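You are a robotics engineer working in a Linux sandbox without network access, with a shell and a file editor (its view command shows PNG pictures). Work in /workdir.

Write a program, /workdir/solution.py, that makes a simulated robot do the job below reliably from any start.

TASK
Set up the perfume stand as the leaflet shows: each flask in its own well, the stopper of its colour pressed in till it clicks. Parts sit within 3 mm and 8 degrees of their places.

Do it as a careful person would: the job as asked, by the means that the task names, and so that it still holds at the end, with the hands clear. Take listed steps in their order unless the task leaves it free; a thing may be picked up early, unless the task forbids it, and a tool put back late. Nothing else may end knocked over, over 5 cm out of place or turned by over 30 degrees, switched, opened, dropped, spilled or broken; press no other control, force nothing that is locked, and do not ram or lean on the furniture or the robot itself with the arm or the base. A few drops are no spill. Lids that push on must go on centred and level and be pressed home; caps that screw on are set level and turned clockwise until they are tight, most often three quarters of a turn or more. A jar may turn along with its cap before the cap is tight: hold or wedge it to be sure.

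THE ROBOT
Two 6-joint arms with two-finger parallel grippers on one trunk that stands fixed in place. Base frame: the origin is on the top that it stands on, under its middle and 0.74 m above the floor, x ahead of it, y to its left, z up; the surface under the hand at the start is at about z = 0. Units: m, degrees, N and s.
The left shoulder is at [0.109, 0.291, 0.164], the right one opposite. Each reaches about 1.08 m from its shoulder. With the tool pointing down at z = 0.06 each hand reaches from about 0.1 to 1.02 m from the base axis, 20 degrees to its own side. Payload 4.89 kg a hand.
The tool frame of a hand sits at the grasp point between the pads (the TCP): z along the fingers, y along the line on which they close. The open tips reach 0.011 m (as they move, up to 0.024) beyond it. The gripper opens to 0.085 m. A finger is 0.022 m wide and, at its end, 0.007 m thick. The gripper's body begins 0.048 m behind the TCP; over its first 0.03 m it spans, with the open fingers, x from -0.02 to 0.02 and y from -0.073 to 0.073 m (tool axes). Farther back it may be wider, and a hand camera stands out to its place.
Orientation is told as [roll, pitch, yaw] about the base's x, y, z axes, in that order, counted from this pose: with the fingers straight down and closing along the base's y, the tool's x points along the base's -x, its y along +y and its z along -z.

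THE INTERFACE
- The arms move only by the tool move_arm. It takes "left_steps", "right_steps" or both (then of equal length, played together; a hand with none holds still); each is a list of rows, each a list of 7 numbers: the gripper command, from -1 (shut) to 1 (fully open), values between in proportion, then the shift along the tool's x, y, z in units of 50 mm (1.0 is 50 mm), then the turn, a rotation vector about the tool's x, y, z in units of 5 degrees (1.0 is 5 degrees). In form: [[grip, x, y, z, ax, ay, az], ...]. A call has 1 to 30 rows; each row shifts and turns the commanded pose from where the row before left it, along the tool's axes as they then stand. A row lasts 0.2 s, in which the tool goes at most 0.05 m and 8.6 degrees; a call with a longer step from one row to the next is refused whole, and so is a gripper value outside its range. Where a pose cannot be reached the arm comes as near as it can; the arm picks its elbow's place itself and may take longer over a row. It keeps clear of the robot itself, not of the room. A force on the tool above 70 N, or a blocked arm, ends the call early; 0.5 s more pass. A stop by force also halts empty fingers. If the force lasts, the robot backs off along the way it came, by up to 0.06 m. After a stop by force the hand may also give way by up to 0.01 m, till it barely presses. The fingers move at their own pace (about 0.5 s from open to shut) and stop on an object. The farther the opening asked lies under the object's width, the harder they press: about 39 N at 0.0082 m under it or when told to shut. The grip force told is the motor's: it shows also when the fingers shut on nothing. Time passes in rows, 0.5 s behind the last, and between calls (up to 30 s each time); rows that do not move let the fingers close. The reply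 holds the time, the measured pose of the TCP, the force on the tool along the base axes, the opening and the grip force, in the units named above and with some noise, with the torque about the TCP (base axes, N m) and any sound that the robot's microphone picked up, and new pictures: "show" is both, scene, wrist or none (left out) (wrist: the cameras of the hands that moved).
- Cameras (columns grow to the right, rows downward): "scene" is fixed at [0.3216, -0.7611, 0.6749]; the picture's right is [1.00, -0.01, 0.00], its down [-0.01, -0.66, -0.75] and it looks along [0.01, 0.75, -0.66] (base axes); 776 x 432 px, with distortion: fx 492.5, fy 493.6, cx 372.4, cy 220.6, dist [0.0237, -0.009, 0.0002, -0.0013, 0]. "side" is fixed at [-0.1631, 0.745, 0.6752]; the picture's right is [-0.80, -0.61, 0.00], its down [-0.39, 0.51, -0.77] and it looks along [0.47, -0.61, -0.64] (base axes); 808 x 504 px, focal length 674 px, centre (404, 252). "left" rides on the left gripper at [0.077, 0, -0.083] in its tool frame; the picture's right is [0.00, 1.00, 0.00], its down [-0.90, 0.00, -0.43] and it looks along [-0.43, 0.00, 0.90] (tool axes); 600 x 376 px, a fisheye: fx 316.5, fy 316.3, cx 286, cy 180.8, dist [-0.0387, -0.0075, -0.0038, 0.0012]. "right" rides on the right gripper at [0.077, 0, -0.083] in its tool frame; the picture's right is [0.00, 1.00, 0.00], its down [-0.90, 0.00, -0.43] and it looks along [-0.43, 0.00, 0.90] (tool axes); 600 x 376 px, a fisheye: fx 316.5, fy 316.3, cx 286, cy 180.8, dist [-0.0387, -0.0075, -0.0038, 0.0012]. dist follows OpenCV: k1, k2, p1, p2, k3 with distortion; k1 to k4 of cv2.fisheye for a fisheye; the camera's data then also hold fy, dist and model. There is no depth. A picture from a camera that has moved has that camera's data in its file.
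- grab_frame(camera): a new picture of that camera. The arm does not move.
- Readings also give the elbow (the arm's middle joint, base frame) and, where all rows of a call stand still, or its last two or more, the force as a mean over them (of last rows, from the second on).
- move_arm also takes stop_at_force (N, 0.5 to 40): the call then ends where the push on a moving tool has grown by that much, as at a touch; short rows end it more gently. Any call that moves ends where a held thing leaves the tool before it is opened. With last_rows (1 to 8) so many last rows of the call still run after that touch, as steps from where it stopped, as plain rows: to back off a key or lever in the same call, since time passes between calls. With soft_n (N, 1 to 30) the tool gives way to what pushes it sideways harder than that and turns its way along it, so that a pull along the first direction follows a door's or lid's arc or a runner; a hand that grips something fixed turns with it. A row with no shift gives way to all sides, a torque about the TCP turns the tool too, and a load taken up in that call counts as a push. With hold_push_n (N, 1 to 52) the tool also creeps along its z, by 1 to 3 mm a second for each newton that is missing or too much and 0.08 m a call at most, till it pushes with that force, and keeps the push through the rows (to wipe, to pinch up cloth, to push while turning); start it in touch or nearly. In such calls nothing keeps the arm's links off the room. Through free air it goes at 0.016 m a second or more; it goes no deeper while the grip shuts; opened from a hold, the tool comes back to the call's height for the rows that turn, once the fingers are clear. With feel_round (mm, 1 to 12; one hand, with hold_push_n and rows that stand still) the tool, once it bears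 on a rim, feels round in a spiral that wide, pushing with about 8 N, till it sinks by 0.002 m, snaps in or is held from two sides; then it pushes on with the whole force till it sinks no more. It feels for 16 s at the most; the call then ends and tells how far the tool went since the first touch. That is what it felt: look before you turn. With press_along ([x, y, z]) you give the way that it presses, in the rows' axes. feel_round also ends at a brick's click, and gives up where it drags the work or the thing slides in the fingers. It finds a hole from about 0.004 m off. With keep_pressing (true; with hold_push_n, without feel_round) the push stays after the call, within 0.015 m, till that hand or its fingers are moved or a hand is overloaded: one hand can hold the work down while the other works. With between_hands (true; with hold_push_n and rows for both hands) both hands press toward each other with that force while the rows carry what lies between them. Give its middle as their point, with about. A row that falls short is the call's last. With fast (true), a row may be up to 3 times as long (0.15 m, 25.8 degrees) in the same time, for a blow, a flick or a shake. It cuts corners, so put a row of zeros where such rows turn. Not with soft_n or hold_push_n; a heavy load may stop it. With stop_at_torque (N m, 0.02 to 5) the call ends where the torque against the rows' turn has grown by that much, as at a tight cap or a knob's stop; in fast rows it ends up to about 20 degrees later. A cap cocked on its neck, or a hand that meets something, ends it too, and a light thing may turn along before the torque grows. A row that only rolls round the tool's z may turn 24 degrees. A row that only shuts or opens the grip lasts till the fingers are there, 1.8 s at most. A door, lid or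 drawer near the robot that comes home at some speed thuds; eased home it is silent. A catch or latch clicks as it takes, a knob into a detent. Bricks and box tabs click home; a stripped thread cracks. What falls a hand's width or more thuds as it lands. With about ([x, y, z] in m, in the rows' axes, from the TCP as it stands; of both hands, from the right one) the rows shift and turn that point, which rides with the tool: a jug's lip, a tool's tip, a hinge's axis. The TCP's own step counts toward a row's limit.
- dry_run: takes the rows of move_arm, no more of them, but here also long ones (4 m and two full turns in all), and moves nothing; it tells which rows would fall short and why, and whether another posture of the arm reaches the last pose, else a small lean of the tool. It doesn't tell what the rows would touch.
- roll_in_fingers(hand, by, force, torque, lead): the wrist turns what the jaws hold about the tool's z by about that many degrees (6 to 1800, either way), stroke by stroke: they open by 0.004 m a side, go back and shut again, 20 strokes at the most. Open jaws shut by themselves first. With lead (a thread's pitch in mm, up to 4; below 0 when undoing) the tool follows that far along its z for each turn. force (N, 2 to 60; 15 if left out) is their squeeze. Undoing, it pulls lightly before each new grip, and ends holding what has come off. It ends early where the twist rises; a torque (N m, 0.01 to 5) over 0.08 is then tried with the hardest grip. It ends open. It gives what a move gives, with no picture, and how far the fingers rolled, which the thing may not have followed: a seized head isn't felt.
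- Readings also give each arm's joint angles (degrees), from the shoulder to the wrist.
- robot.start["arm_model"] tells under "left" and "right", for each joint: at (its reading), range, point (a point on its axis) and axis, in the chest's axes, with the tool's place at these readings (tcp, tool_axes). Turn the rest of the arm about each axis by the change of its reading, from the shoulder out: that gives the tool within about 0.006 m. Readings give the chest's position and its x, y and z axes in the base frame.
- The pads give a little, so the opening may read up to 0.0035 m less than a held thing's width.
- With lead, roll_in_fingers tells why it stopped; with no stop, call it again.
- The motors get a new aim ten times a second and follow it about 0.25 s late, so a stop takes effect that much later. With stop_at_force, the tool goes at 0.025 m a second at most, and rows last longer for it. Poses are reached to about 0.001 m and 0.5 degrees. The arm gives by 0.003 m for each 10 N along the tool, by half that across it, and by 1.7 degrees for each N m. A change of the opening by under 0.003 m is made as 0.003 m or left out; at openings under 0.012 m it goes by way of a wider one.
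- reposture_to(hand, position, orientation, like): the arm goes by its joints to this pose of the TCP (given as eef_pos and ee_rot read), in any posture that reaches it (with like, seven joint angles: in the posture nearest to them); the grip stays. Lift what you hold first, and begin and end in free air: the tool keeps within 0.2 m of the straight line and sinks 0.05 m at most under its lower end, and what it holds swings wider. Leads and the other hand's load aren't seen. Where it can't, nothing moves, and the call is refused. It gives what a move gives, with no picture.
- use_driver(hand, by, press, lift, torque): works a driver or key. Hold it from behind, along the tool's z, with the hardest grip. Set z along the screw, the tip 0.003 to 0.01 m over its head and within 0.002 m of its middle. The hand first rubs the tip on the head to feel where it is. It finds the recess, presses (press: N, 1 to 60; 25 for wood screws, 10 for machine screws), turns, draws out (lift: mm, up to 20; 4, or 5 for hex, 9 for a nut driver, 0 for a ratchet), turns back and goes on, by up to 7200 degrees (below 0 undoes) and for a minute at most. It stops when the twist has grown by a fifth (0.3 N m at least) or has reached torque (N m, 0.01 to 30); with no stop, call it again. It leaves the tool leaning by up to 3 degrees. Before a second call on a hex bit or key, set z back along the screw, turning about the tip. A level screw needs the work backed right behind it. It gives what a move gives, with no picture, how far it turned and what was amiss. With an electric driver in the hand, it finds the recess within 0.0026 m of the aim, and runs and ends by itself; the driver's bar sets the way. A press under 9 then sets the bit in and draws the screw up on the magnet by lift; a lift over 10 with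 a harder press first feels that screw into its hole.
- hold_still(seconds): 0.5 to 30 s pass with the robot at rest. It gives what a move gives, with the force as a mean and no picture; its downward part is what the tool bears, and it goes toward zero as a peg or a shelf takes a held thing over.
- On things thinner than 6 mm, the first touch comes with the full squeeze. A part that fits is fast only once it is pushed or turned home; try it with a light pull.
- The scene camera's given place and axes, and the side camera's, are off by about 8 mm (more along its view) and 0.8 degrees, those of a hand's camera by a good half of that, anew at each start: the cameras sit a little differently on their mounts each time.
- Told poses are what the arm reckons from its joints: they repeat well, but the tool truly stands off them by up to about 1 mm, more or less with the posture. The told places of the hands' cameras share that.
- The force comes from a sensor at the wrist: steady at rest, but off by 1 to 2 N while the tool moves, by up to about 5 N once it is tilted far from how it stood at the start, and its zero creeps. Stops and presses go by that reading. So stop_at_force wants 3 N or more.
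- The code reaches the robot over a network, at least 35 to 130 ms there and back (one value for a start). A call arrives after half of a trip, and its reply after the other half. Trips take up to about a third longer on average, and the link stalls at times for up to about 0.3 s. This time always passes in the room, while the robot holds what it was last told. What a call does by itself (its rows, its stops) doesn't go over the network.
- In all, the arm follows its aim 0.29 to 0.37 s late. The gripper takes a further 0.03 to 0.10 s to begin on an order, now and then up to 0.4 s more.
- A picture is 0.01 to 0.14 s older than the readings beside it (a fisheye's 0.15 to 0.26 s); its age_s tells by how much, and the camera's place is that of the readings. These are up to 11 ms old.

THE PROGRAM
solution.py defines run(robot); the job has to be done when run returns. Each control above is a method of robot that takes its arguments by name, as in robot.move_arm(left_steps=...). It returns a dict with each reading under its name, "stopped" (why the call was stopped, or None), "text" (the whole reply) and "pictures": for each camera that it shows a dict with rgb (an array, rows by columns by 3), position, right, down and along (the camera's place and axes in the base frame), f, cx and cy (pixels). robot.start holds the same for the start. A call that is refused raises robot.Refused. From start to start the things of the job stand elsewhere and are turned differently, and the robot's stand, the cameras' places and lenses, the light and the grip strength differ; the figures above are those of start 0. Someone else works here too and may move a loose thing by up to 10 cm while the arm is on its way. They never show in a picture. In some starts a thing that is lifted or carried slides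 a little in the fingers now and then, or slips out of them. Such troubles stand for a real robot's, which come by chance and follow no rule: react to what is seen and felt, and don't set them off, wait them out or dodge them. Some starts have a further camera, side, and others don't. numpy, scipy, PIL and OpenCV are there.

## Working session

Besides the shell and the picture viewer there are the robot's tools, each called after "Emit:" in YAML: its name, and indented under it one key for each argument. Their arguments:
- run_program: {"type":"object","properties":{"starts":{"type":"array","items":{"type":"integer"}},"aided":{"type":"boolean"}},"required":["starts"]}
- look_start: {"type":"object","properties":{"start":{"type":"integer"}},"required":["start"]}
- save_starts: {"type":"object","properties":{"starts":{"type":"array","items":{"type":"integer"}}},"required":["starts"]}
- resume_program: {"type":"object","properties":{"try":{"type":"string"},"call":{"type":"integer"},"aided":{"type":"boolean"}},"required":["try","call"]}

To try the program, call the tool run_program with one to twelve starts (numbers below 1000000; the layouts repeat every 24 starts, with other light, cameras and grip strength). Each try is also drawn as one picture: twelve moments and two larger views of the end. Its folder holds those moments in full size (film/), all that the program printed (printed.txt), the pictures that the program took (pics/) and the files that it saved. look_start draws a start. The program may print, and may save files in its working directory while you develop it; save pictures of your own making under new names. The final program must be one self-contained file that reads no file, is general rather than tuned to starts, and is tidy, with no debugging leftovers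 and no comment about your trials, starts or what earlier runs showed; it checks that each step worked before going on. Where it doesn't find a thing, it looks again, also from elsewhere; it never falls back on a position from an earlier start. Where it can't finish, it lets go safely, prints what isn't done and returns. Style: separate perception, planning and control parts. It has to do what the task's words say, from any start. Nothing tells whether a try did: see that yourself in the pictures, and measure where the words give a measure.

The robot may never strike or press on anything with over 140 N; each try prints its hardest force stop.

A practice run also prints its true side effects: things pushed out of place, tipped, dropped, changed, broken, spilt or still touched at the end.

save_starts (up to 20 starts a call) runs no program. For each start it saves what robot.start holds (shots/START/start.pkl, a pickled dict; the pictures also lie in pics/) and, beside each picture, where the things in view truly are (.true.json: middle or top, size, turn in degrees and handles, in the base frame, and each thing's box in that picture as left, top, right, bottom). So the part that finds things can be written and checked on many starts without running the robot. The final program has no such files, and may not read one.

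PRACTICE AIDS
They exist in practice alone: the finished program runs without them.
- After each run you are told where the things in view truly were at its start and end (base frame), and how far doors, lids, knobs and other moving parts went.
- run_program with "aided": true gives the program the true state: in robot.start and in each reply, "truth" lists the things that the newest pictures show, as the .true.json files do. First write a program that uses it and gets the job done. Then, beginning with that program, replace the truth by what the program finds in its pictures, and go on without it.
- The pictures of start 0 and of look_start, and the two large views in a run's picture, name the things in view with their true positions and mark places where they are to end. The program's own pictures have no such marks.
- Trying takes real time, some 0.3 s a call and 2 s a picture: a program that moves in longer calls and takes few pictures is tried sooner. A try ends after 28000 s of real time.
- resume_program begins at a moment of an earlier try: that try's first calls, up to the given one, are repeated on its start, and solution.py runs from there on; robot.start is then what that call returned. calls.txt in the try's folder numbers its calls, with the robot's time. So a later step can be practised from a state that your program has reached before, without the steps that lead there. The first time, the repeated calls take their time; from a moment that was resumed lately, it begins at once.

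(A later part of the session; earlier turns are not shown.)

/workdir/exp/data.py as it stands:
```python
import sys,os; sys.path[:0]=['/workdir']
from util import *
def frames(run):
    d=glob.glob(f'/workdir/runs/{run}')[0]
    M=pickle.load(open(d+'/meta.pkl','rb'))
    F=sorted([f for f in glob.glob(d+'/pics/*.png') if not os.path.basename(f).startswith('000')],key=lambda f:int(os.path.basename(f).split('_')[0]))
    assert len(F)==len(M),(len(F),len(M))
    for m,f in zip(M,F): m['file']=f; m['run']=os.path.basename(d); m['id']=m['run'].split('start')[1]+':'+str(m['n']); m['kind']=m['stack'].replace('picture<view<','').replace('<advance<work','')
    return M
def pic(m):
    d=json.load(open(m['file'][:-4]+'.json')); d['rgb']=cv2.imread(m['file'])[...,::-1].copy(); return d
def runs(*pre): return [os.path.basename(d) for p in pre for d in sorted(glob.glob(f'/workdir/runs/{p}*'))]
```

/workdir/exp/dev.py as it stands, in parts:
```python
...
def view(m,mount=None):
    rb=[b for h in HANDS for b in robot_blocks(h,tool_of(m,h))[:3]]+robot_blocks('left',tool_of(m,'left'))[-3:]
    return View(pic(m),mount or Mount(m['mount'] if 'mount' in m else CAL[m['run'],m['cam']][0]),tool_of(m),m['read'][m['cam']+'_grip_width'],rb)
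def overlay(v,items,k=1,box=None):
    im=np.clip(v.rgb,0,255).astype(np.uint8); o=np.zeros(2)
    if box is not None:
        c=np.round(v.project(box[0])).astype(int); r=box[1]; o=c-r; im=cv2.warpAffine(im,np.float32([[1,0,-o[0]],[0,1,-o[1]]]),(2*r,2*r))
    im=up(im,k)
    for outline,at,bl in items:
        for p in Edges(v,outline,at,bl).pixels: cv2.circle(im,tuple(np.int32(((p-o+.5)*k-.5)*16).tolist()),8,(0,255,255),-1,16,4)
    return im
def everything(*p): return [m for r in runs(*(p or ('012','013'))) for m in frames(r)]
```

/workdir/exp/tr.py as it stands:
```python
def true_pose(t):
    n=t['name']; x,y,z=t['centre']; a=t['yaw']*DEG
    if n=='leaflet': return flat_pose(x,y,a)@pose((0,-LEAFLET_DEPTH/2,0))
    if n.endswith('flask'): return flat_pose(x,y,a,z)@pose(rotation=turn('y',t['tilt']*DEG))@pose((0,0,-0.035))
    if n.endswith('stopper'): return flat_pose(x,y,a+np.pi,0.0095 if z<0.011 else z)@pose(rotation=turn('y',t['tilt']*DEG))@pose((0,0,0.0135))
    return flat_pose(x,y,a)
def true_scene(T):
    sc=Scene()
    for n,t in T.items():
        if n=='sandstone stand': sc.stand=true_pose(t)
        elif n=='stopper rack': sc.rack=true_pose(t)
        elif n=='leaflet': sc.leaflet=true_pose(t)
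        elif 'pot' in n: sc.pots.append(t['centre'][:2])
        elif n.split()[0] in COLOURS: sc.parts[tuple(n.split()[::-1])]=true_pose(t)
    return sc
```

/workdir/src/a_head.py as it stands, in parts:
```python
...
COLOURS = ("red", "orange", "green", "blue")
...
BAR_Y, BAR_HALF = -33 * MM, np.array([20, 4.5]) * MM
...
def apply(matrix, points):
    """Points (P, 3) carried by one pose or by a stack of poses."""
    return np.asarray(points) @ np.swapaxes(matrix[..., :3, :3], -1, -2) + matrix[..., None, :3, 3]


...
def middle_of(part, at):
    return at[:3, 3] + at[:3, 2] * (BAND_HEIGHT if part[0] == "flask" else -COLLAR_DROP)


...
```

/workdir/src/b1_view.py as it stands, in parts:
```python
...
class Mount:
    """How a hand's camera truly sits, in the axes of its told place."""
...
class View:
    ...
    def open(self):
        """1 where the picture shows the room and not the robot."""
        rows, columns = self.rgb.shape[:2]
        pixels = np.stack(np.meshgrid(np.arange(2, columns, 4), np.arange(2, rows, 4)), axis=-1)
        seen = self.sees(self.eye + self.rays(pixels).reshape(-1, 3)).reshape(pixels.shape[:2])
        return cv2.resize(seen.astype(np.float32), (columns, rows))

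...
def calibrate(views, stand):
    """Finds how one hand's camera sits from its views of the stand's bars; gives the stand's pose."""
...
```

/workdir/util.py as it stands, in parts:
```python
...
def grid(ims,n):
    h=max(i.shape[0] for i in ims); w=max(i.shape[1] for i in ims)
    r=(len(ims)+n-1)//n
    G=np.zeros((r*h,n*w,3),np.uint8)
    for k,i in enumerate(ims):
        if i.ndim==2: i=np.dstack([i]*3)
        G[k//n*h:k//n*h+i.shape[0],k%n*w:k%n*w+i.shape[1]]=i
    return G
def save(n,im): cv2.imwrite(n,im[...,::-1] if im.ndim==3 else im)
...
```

```bash
cd /workdir; export OMP_NUM_THREADS=1; cat > /tmp/a.py <<'E'
exec(open('/workdir/exp/dev.py').read())
ims=[]
for r,h in (('013_start24','right'),('013_start31','right'),('013_start36','left')):
  L=[m for m in frames(r) if m['kind'].endswith('prepare') and m['cam']==h]
  mt=Mount(); V=[view(m,mt) for m in L]; S0=true_pose(L[0]['T']['sandstone stand']); S=calibrate(V[4:],S0)
  for m,v in zip(L,V):
    if 'survey' in m['kind']: ims.append(lab(overlay(v,[(bar_outline,S,())],2,(apply(S,[(0,BAR_Y,.036)])[0],110)),m['id']))
  print({k:v for k,v in pic(L[0]).items() if k!='rgb'})
save('v/a.png',grid(ims,4))
E
python /tmp/a.py
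```

```text
{'position': [0.421, -0.3603, 0.479], 'right': [-0.001, 1.0, -0.0008], 'down': [0.9832, 0.0011, 0.1826], 'along': [0.1826, -0.0006, -0.9832], 'f': 316.5, 'cx': 286.0, 'cy': 180.8, 'fy': 316.3, 'dist': [-0.0387, -0.0075, -0.0038, 0.0012], 'model': 'fisheye', 'age_s': 0.229}
{'position': [0.422, -0.3605, 0.4795], 'right': [-0.0015, 1.0, 0.0029], 'down': [0.984, 0.001, 0.1782], 'along': [0.1782, 0.0031, -0.984], 'f': 316.5, 'cx': 286.0, 'cy': 180.8, 'fy': 316.3, 'dist': [-0.0387, -0.0075, -0.0038, 0.0012], 'model': 'fisheye', 'age_s': 0.245}
{'position': [0.419, 0.3589, 0.48], 'right': [0.0016, 1.0, 0.0008], 'down': [0.9826, -0.0017, 0.186], 'along': [0.186, 0.0004, -0.9826], 'f': 316.5, 'cx': 286.0, 'cy': 180.8, 'fy': 316.3, 'dist': [-0.0387, -0.0075, -0.0038, 0.0012], 'model': 'fisheye', 'age_s': 0.237}
```

View /workdir/v/a.png

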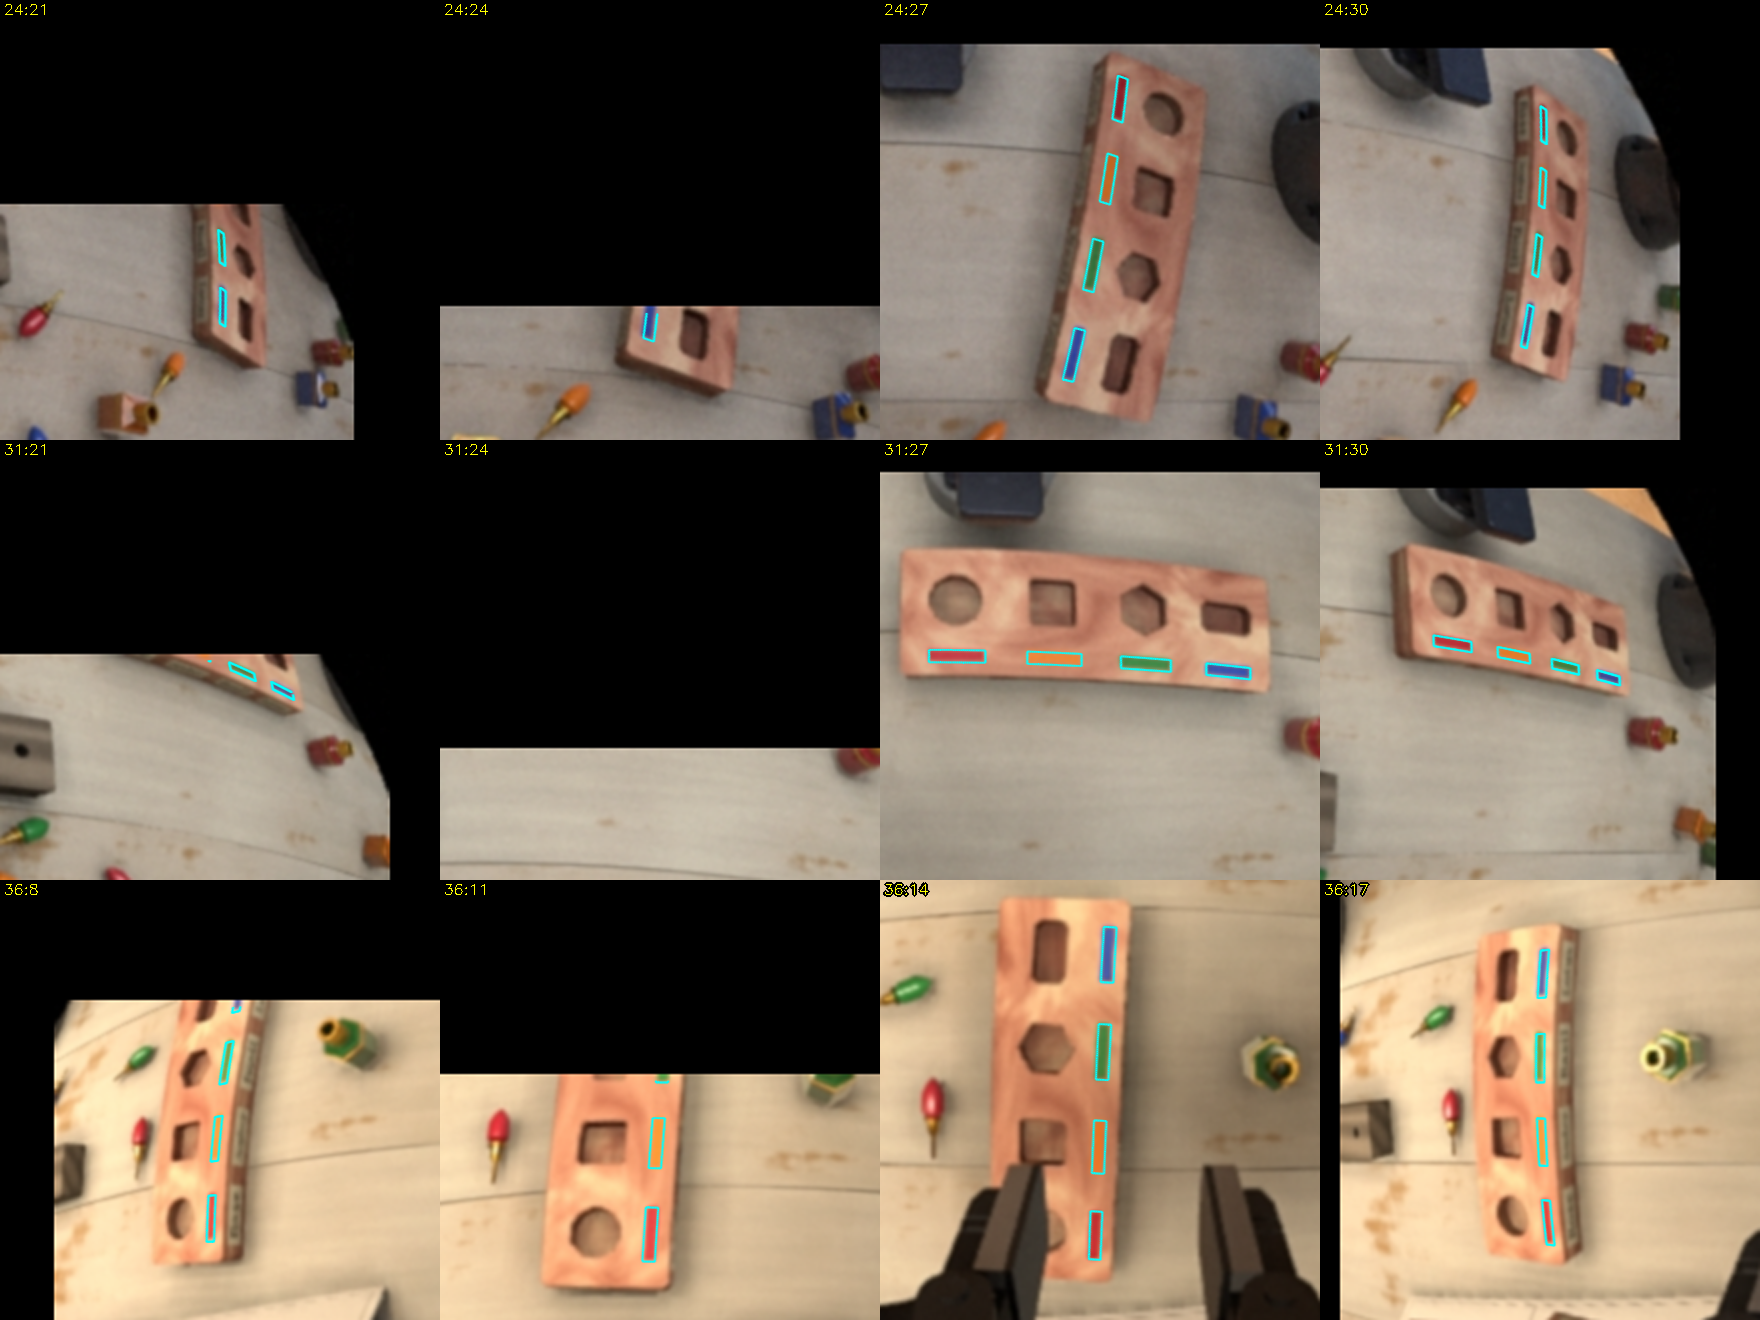

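```bash
cd /workdir; export OMP_NUM_THREADS=1; cat > /tmp/a.py <<'E'
exec(open('/workdir/exp/dev.py').read())
A=everything(); rng=np.random.default_rng(1); ims=[]
import collections; print(collections.Counter((m['kind'],m['part'] and m['part'][0]) for m in A))
for c in COLOURS:
  for k in ('look<examine','look<examine','confirm<pick','confirm<pick','pick','hover_over_home<seat_flask'):
    L=[m for m in A if m['kind']==k and m['part']==('flask',c)]; m=L[rng.integers(len(L))]
    at=true_pose(m['T'][c+' flask']); ims.append(lab(overlay(view(m),[],2,(middle_of(m['part'],at),75)),m['id']+k[:6]))
save('v/a.png',grid(ims,6))
E
python /tmp/a.py
```

```text
Counter({('confirm<pick', 'stopper'): 198, ('look<examine', 'stopper'): 162, ('confirm<pick', 'flask'): 127, ('look<examine', 'flask'): 120, ('look<survey<survey_all<prepare', None): 112, ('look<prepare', None): 112, ('confirm<press', 'stopper'): 76, ('hover_over_home<seat_flask', 'flask'): 70, ('pick', 'flask'): 57, ('pick', 'stopper'): 55, ('hover_over_home<insert_stopper', 'stopper'): 42, ('insert_stopper', 'stopper'): 38, ('look<search<examine', 'stopper'): 15, ('look<make_room', 'stopper'): 2})
```

View /workdir/v/a.png

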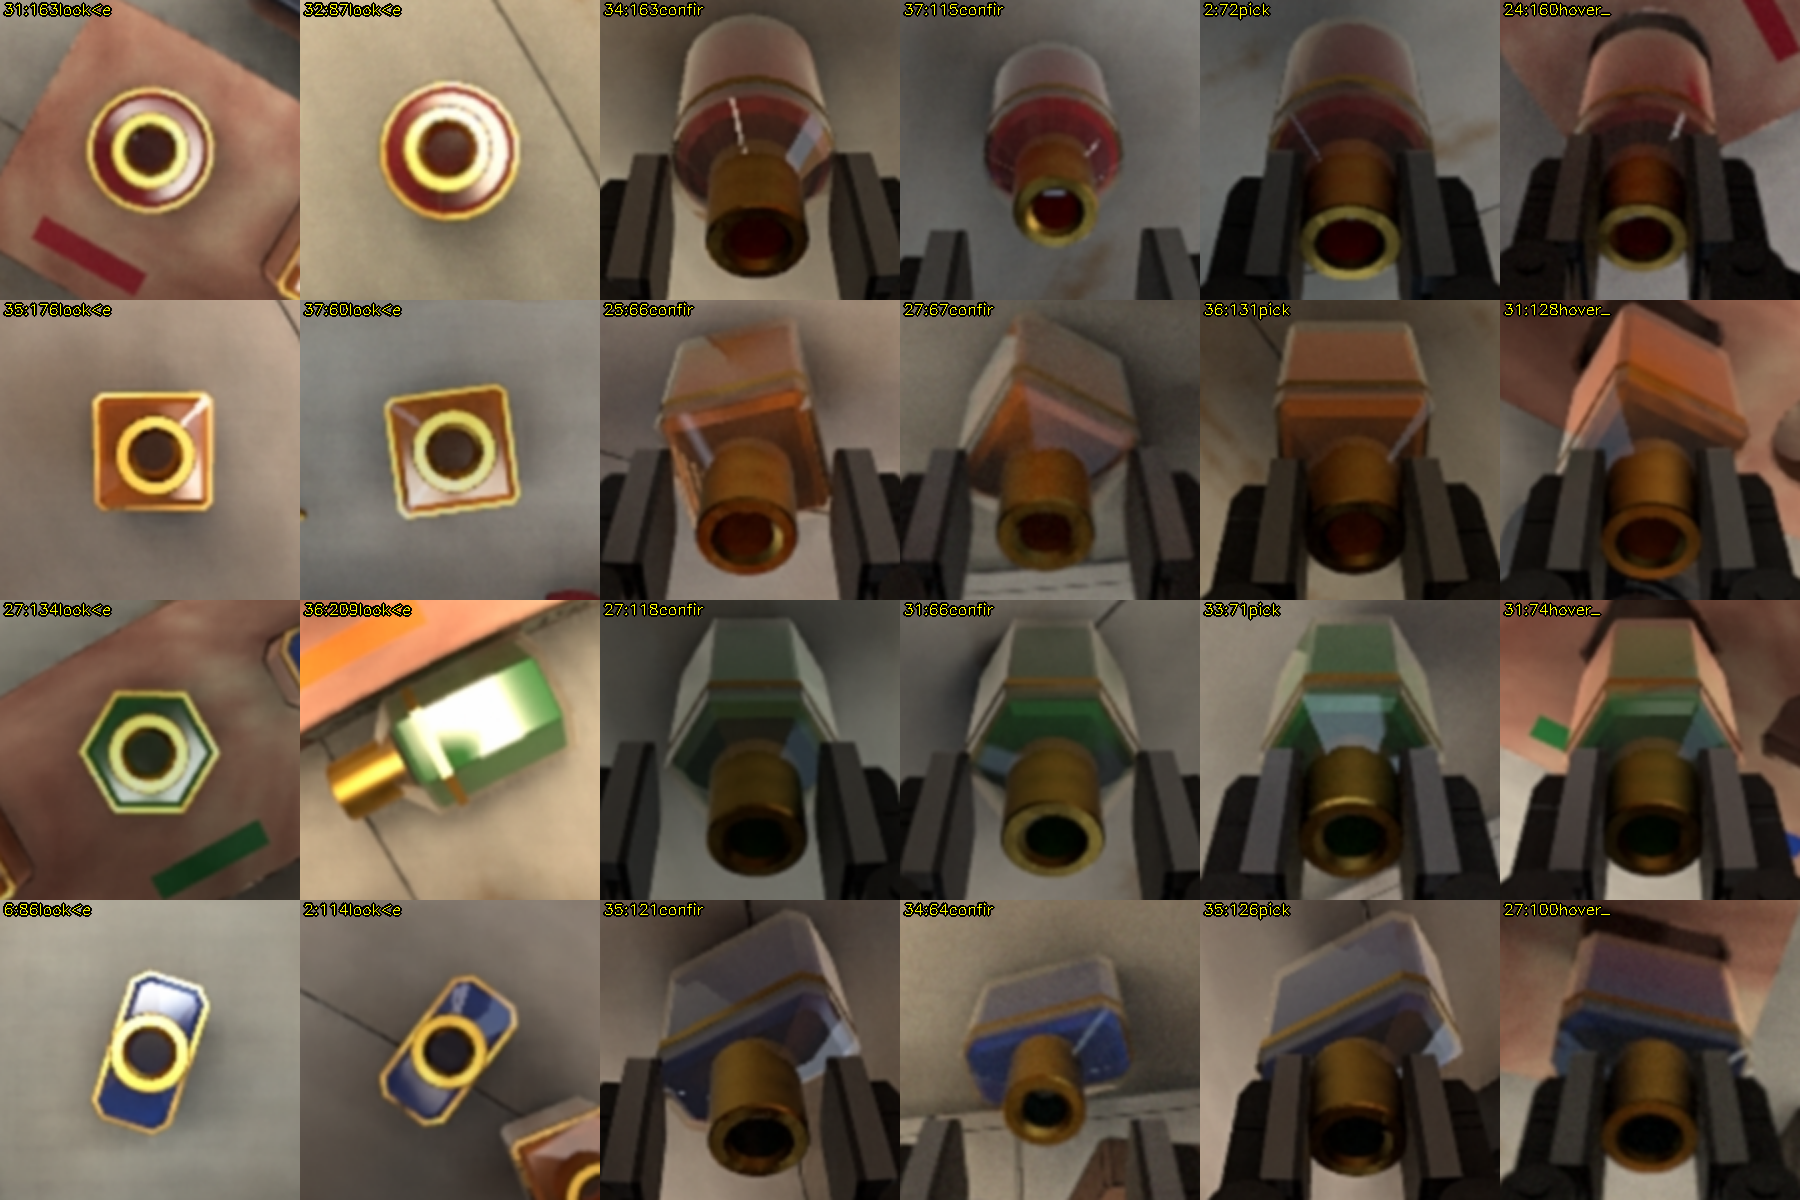

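```bash
cd /workdir; export OMP_NUM_THREADS=1; cat > /tmp/a.py <<'E'
exec(open('/workdir/exp/dev.py').read())
A=everything(); rng=np.random.default_rng(1); ims=[]
for c in COLOURS:
  for k in ('look<examine','confirm<pick','pick','hover_over_home<insert_stopper','insert_stopper','confirm<press'):
    L=[m for m in A if m['kind']==k and m['part']==('stopper',c)]; m=L[rng.integers(len(L))]
    at=true_pose(m['T'][c+' stopper']); ims.append(lab(overlay(view(m),[],2,(middle_of(m['part'],at),75 if 0 else 110)),m['id']+k[:6]))
save('v/a.png',cv2.resize(grid(ims,6),None,fx=.66,fy=.66,interpolation=3))
E
python /tmp/a.py
```

```text
(no output)
```

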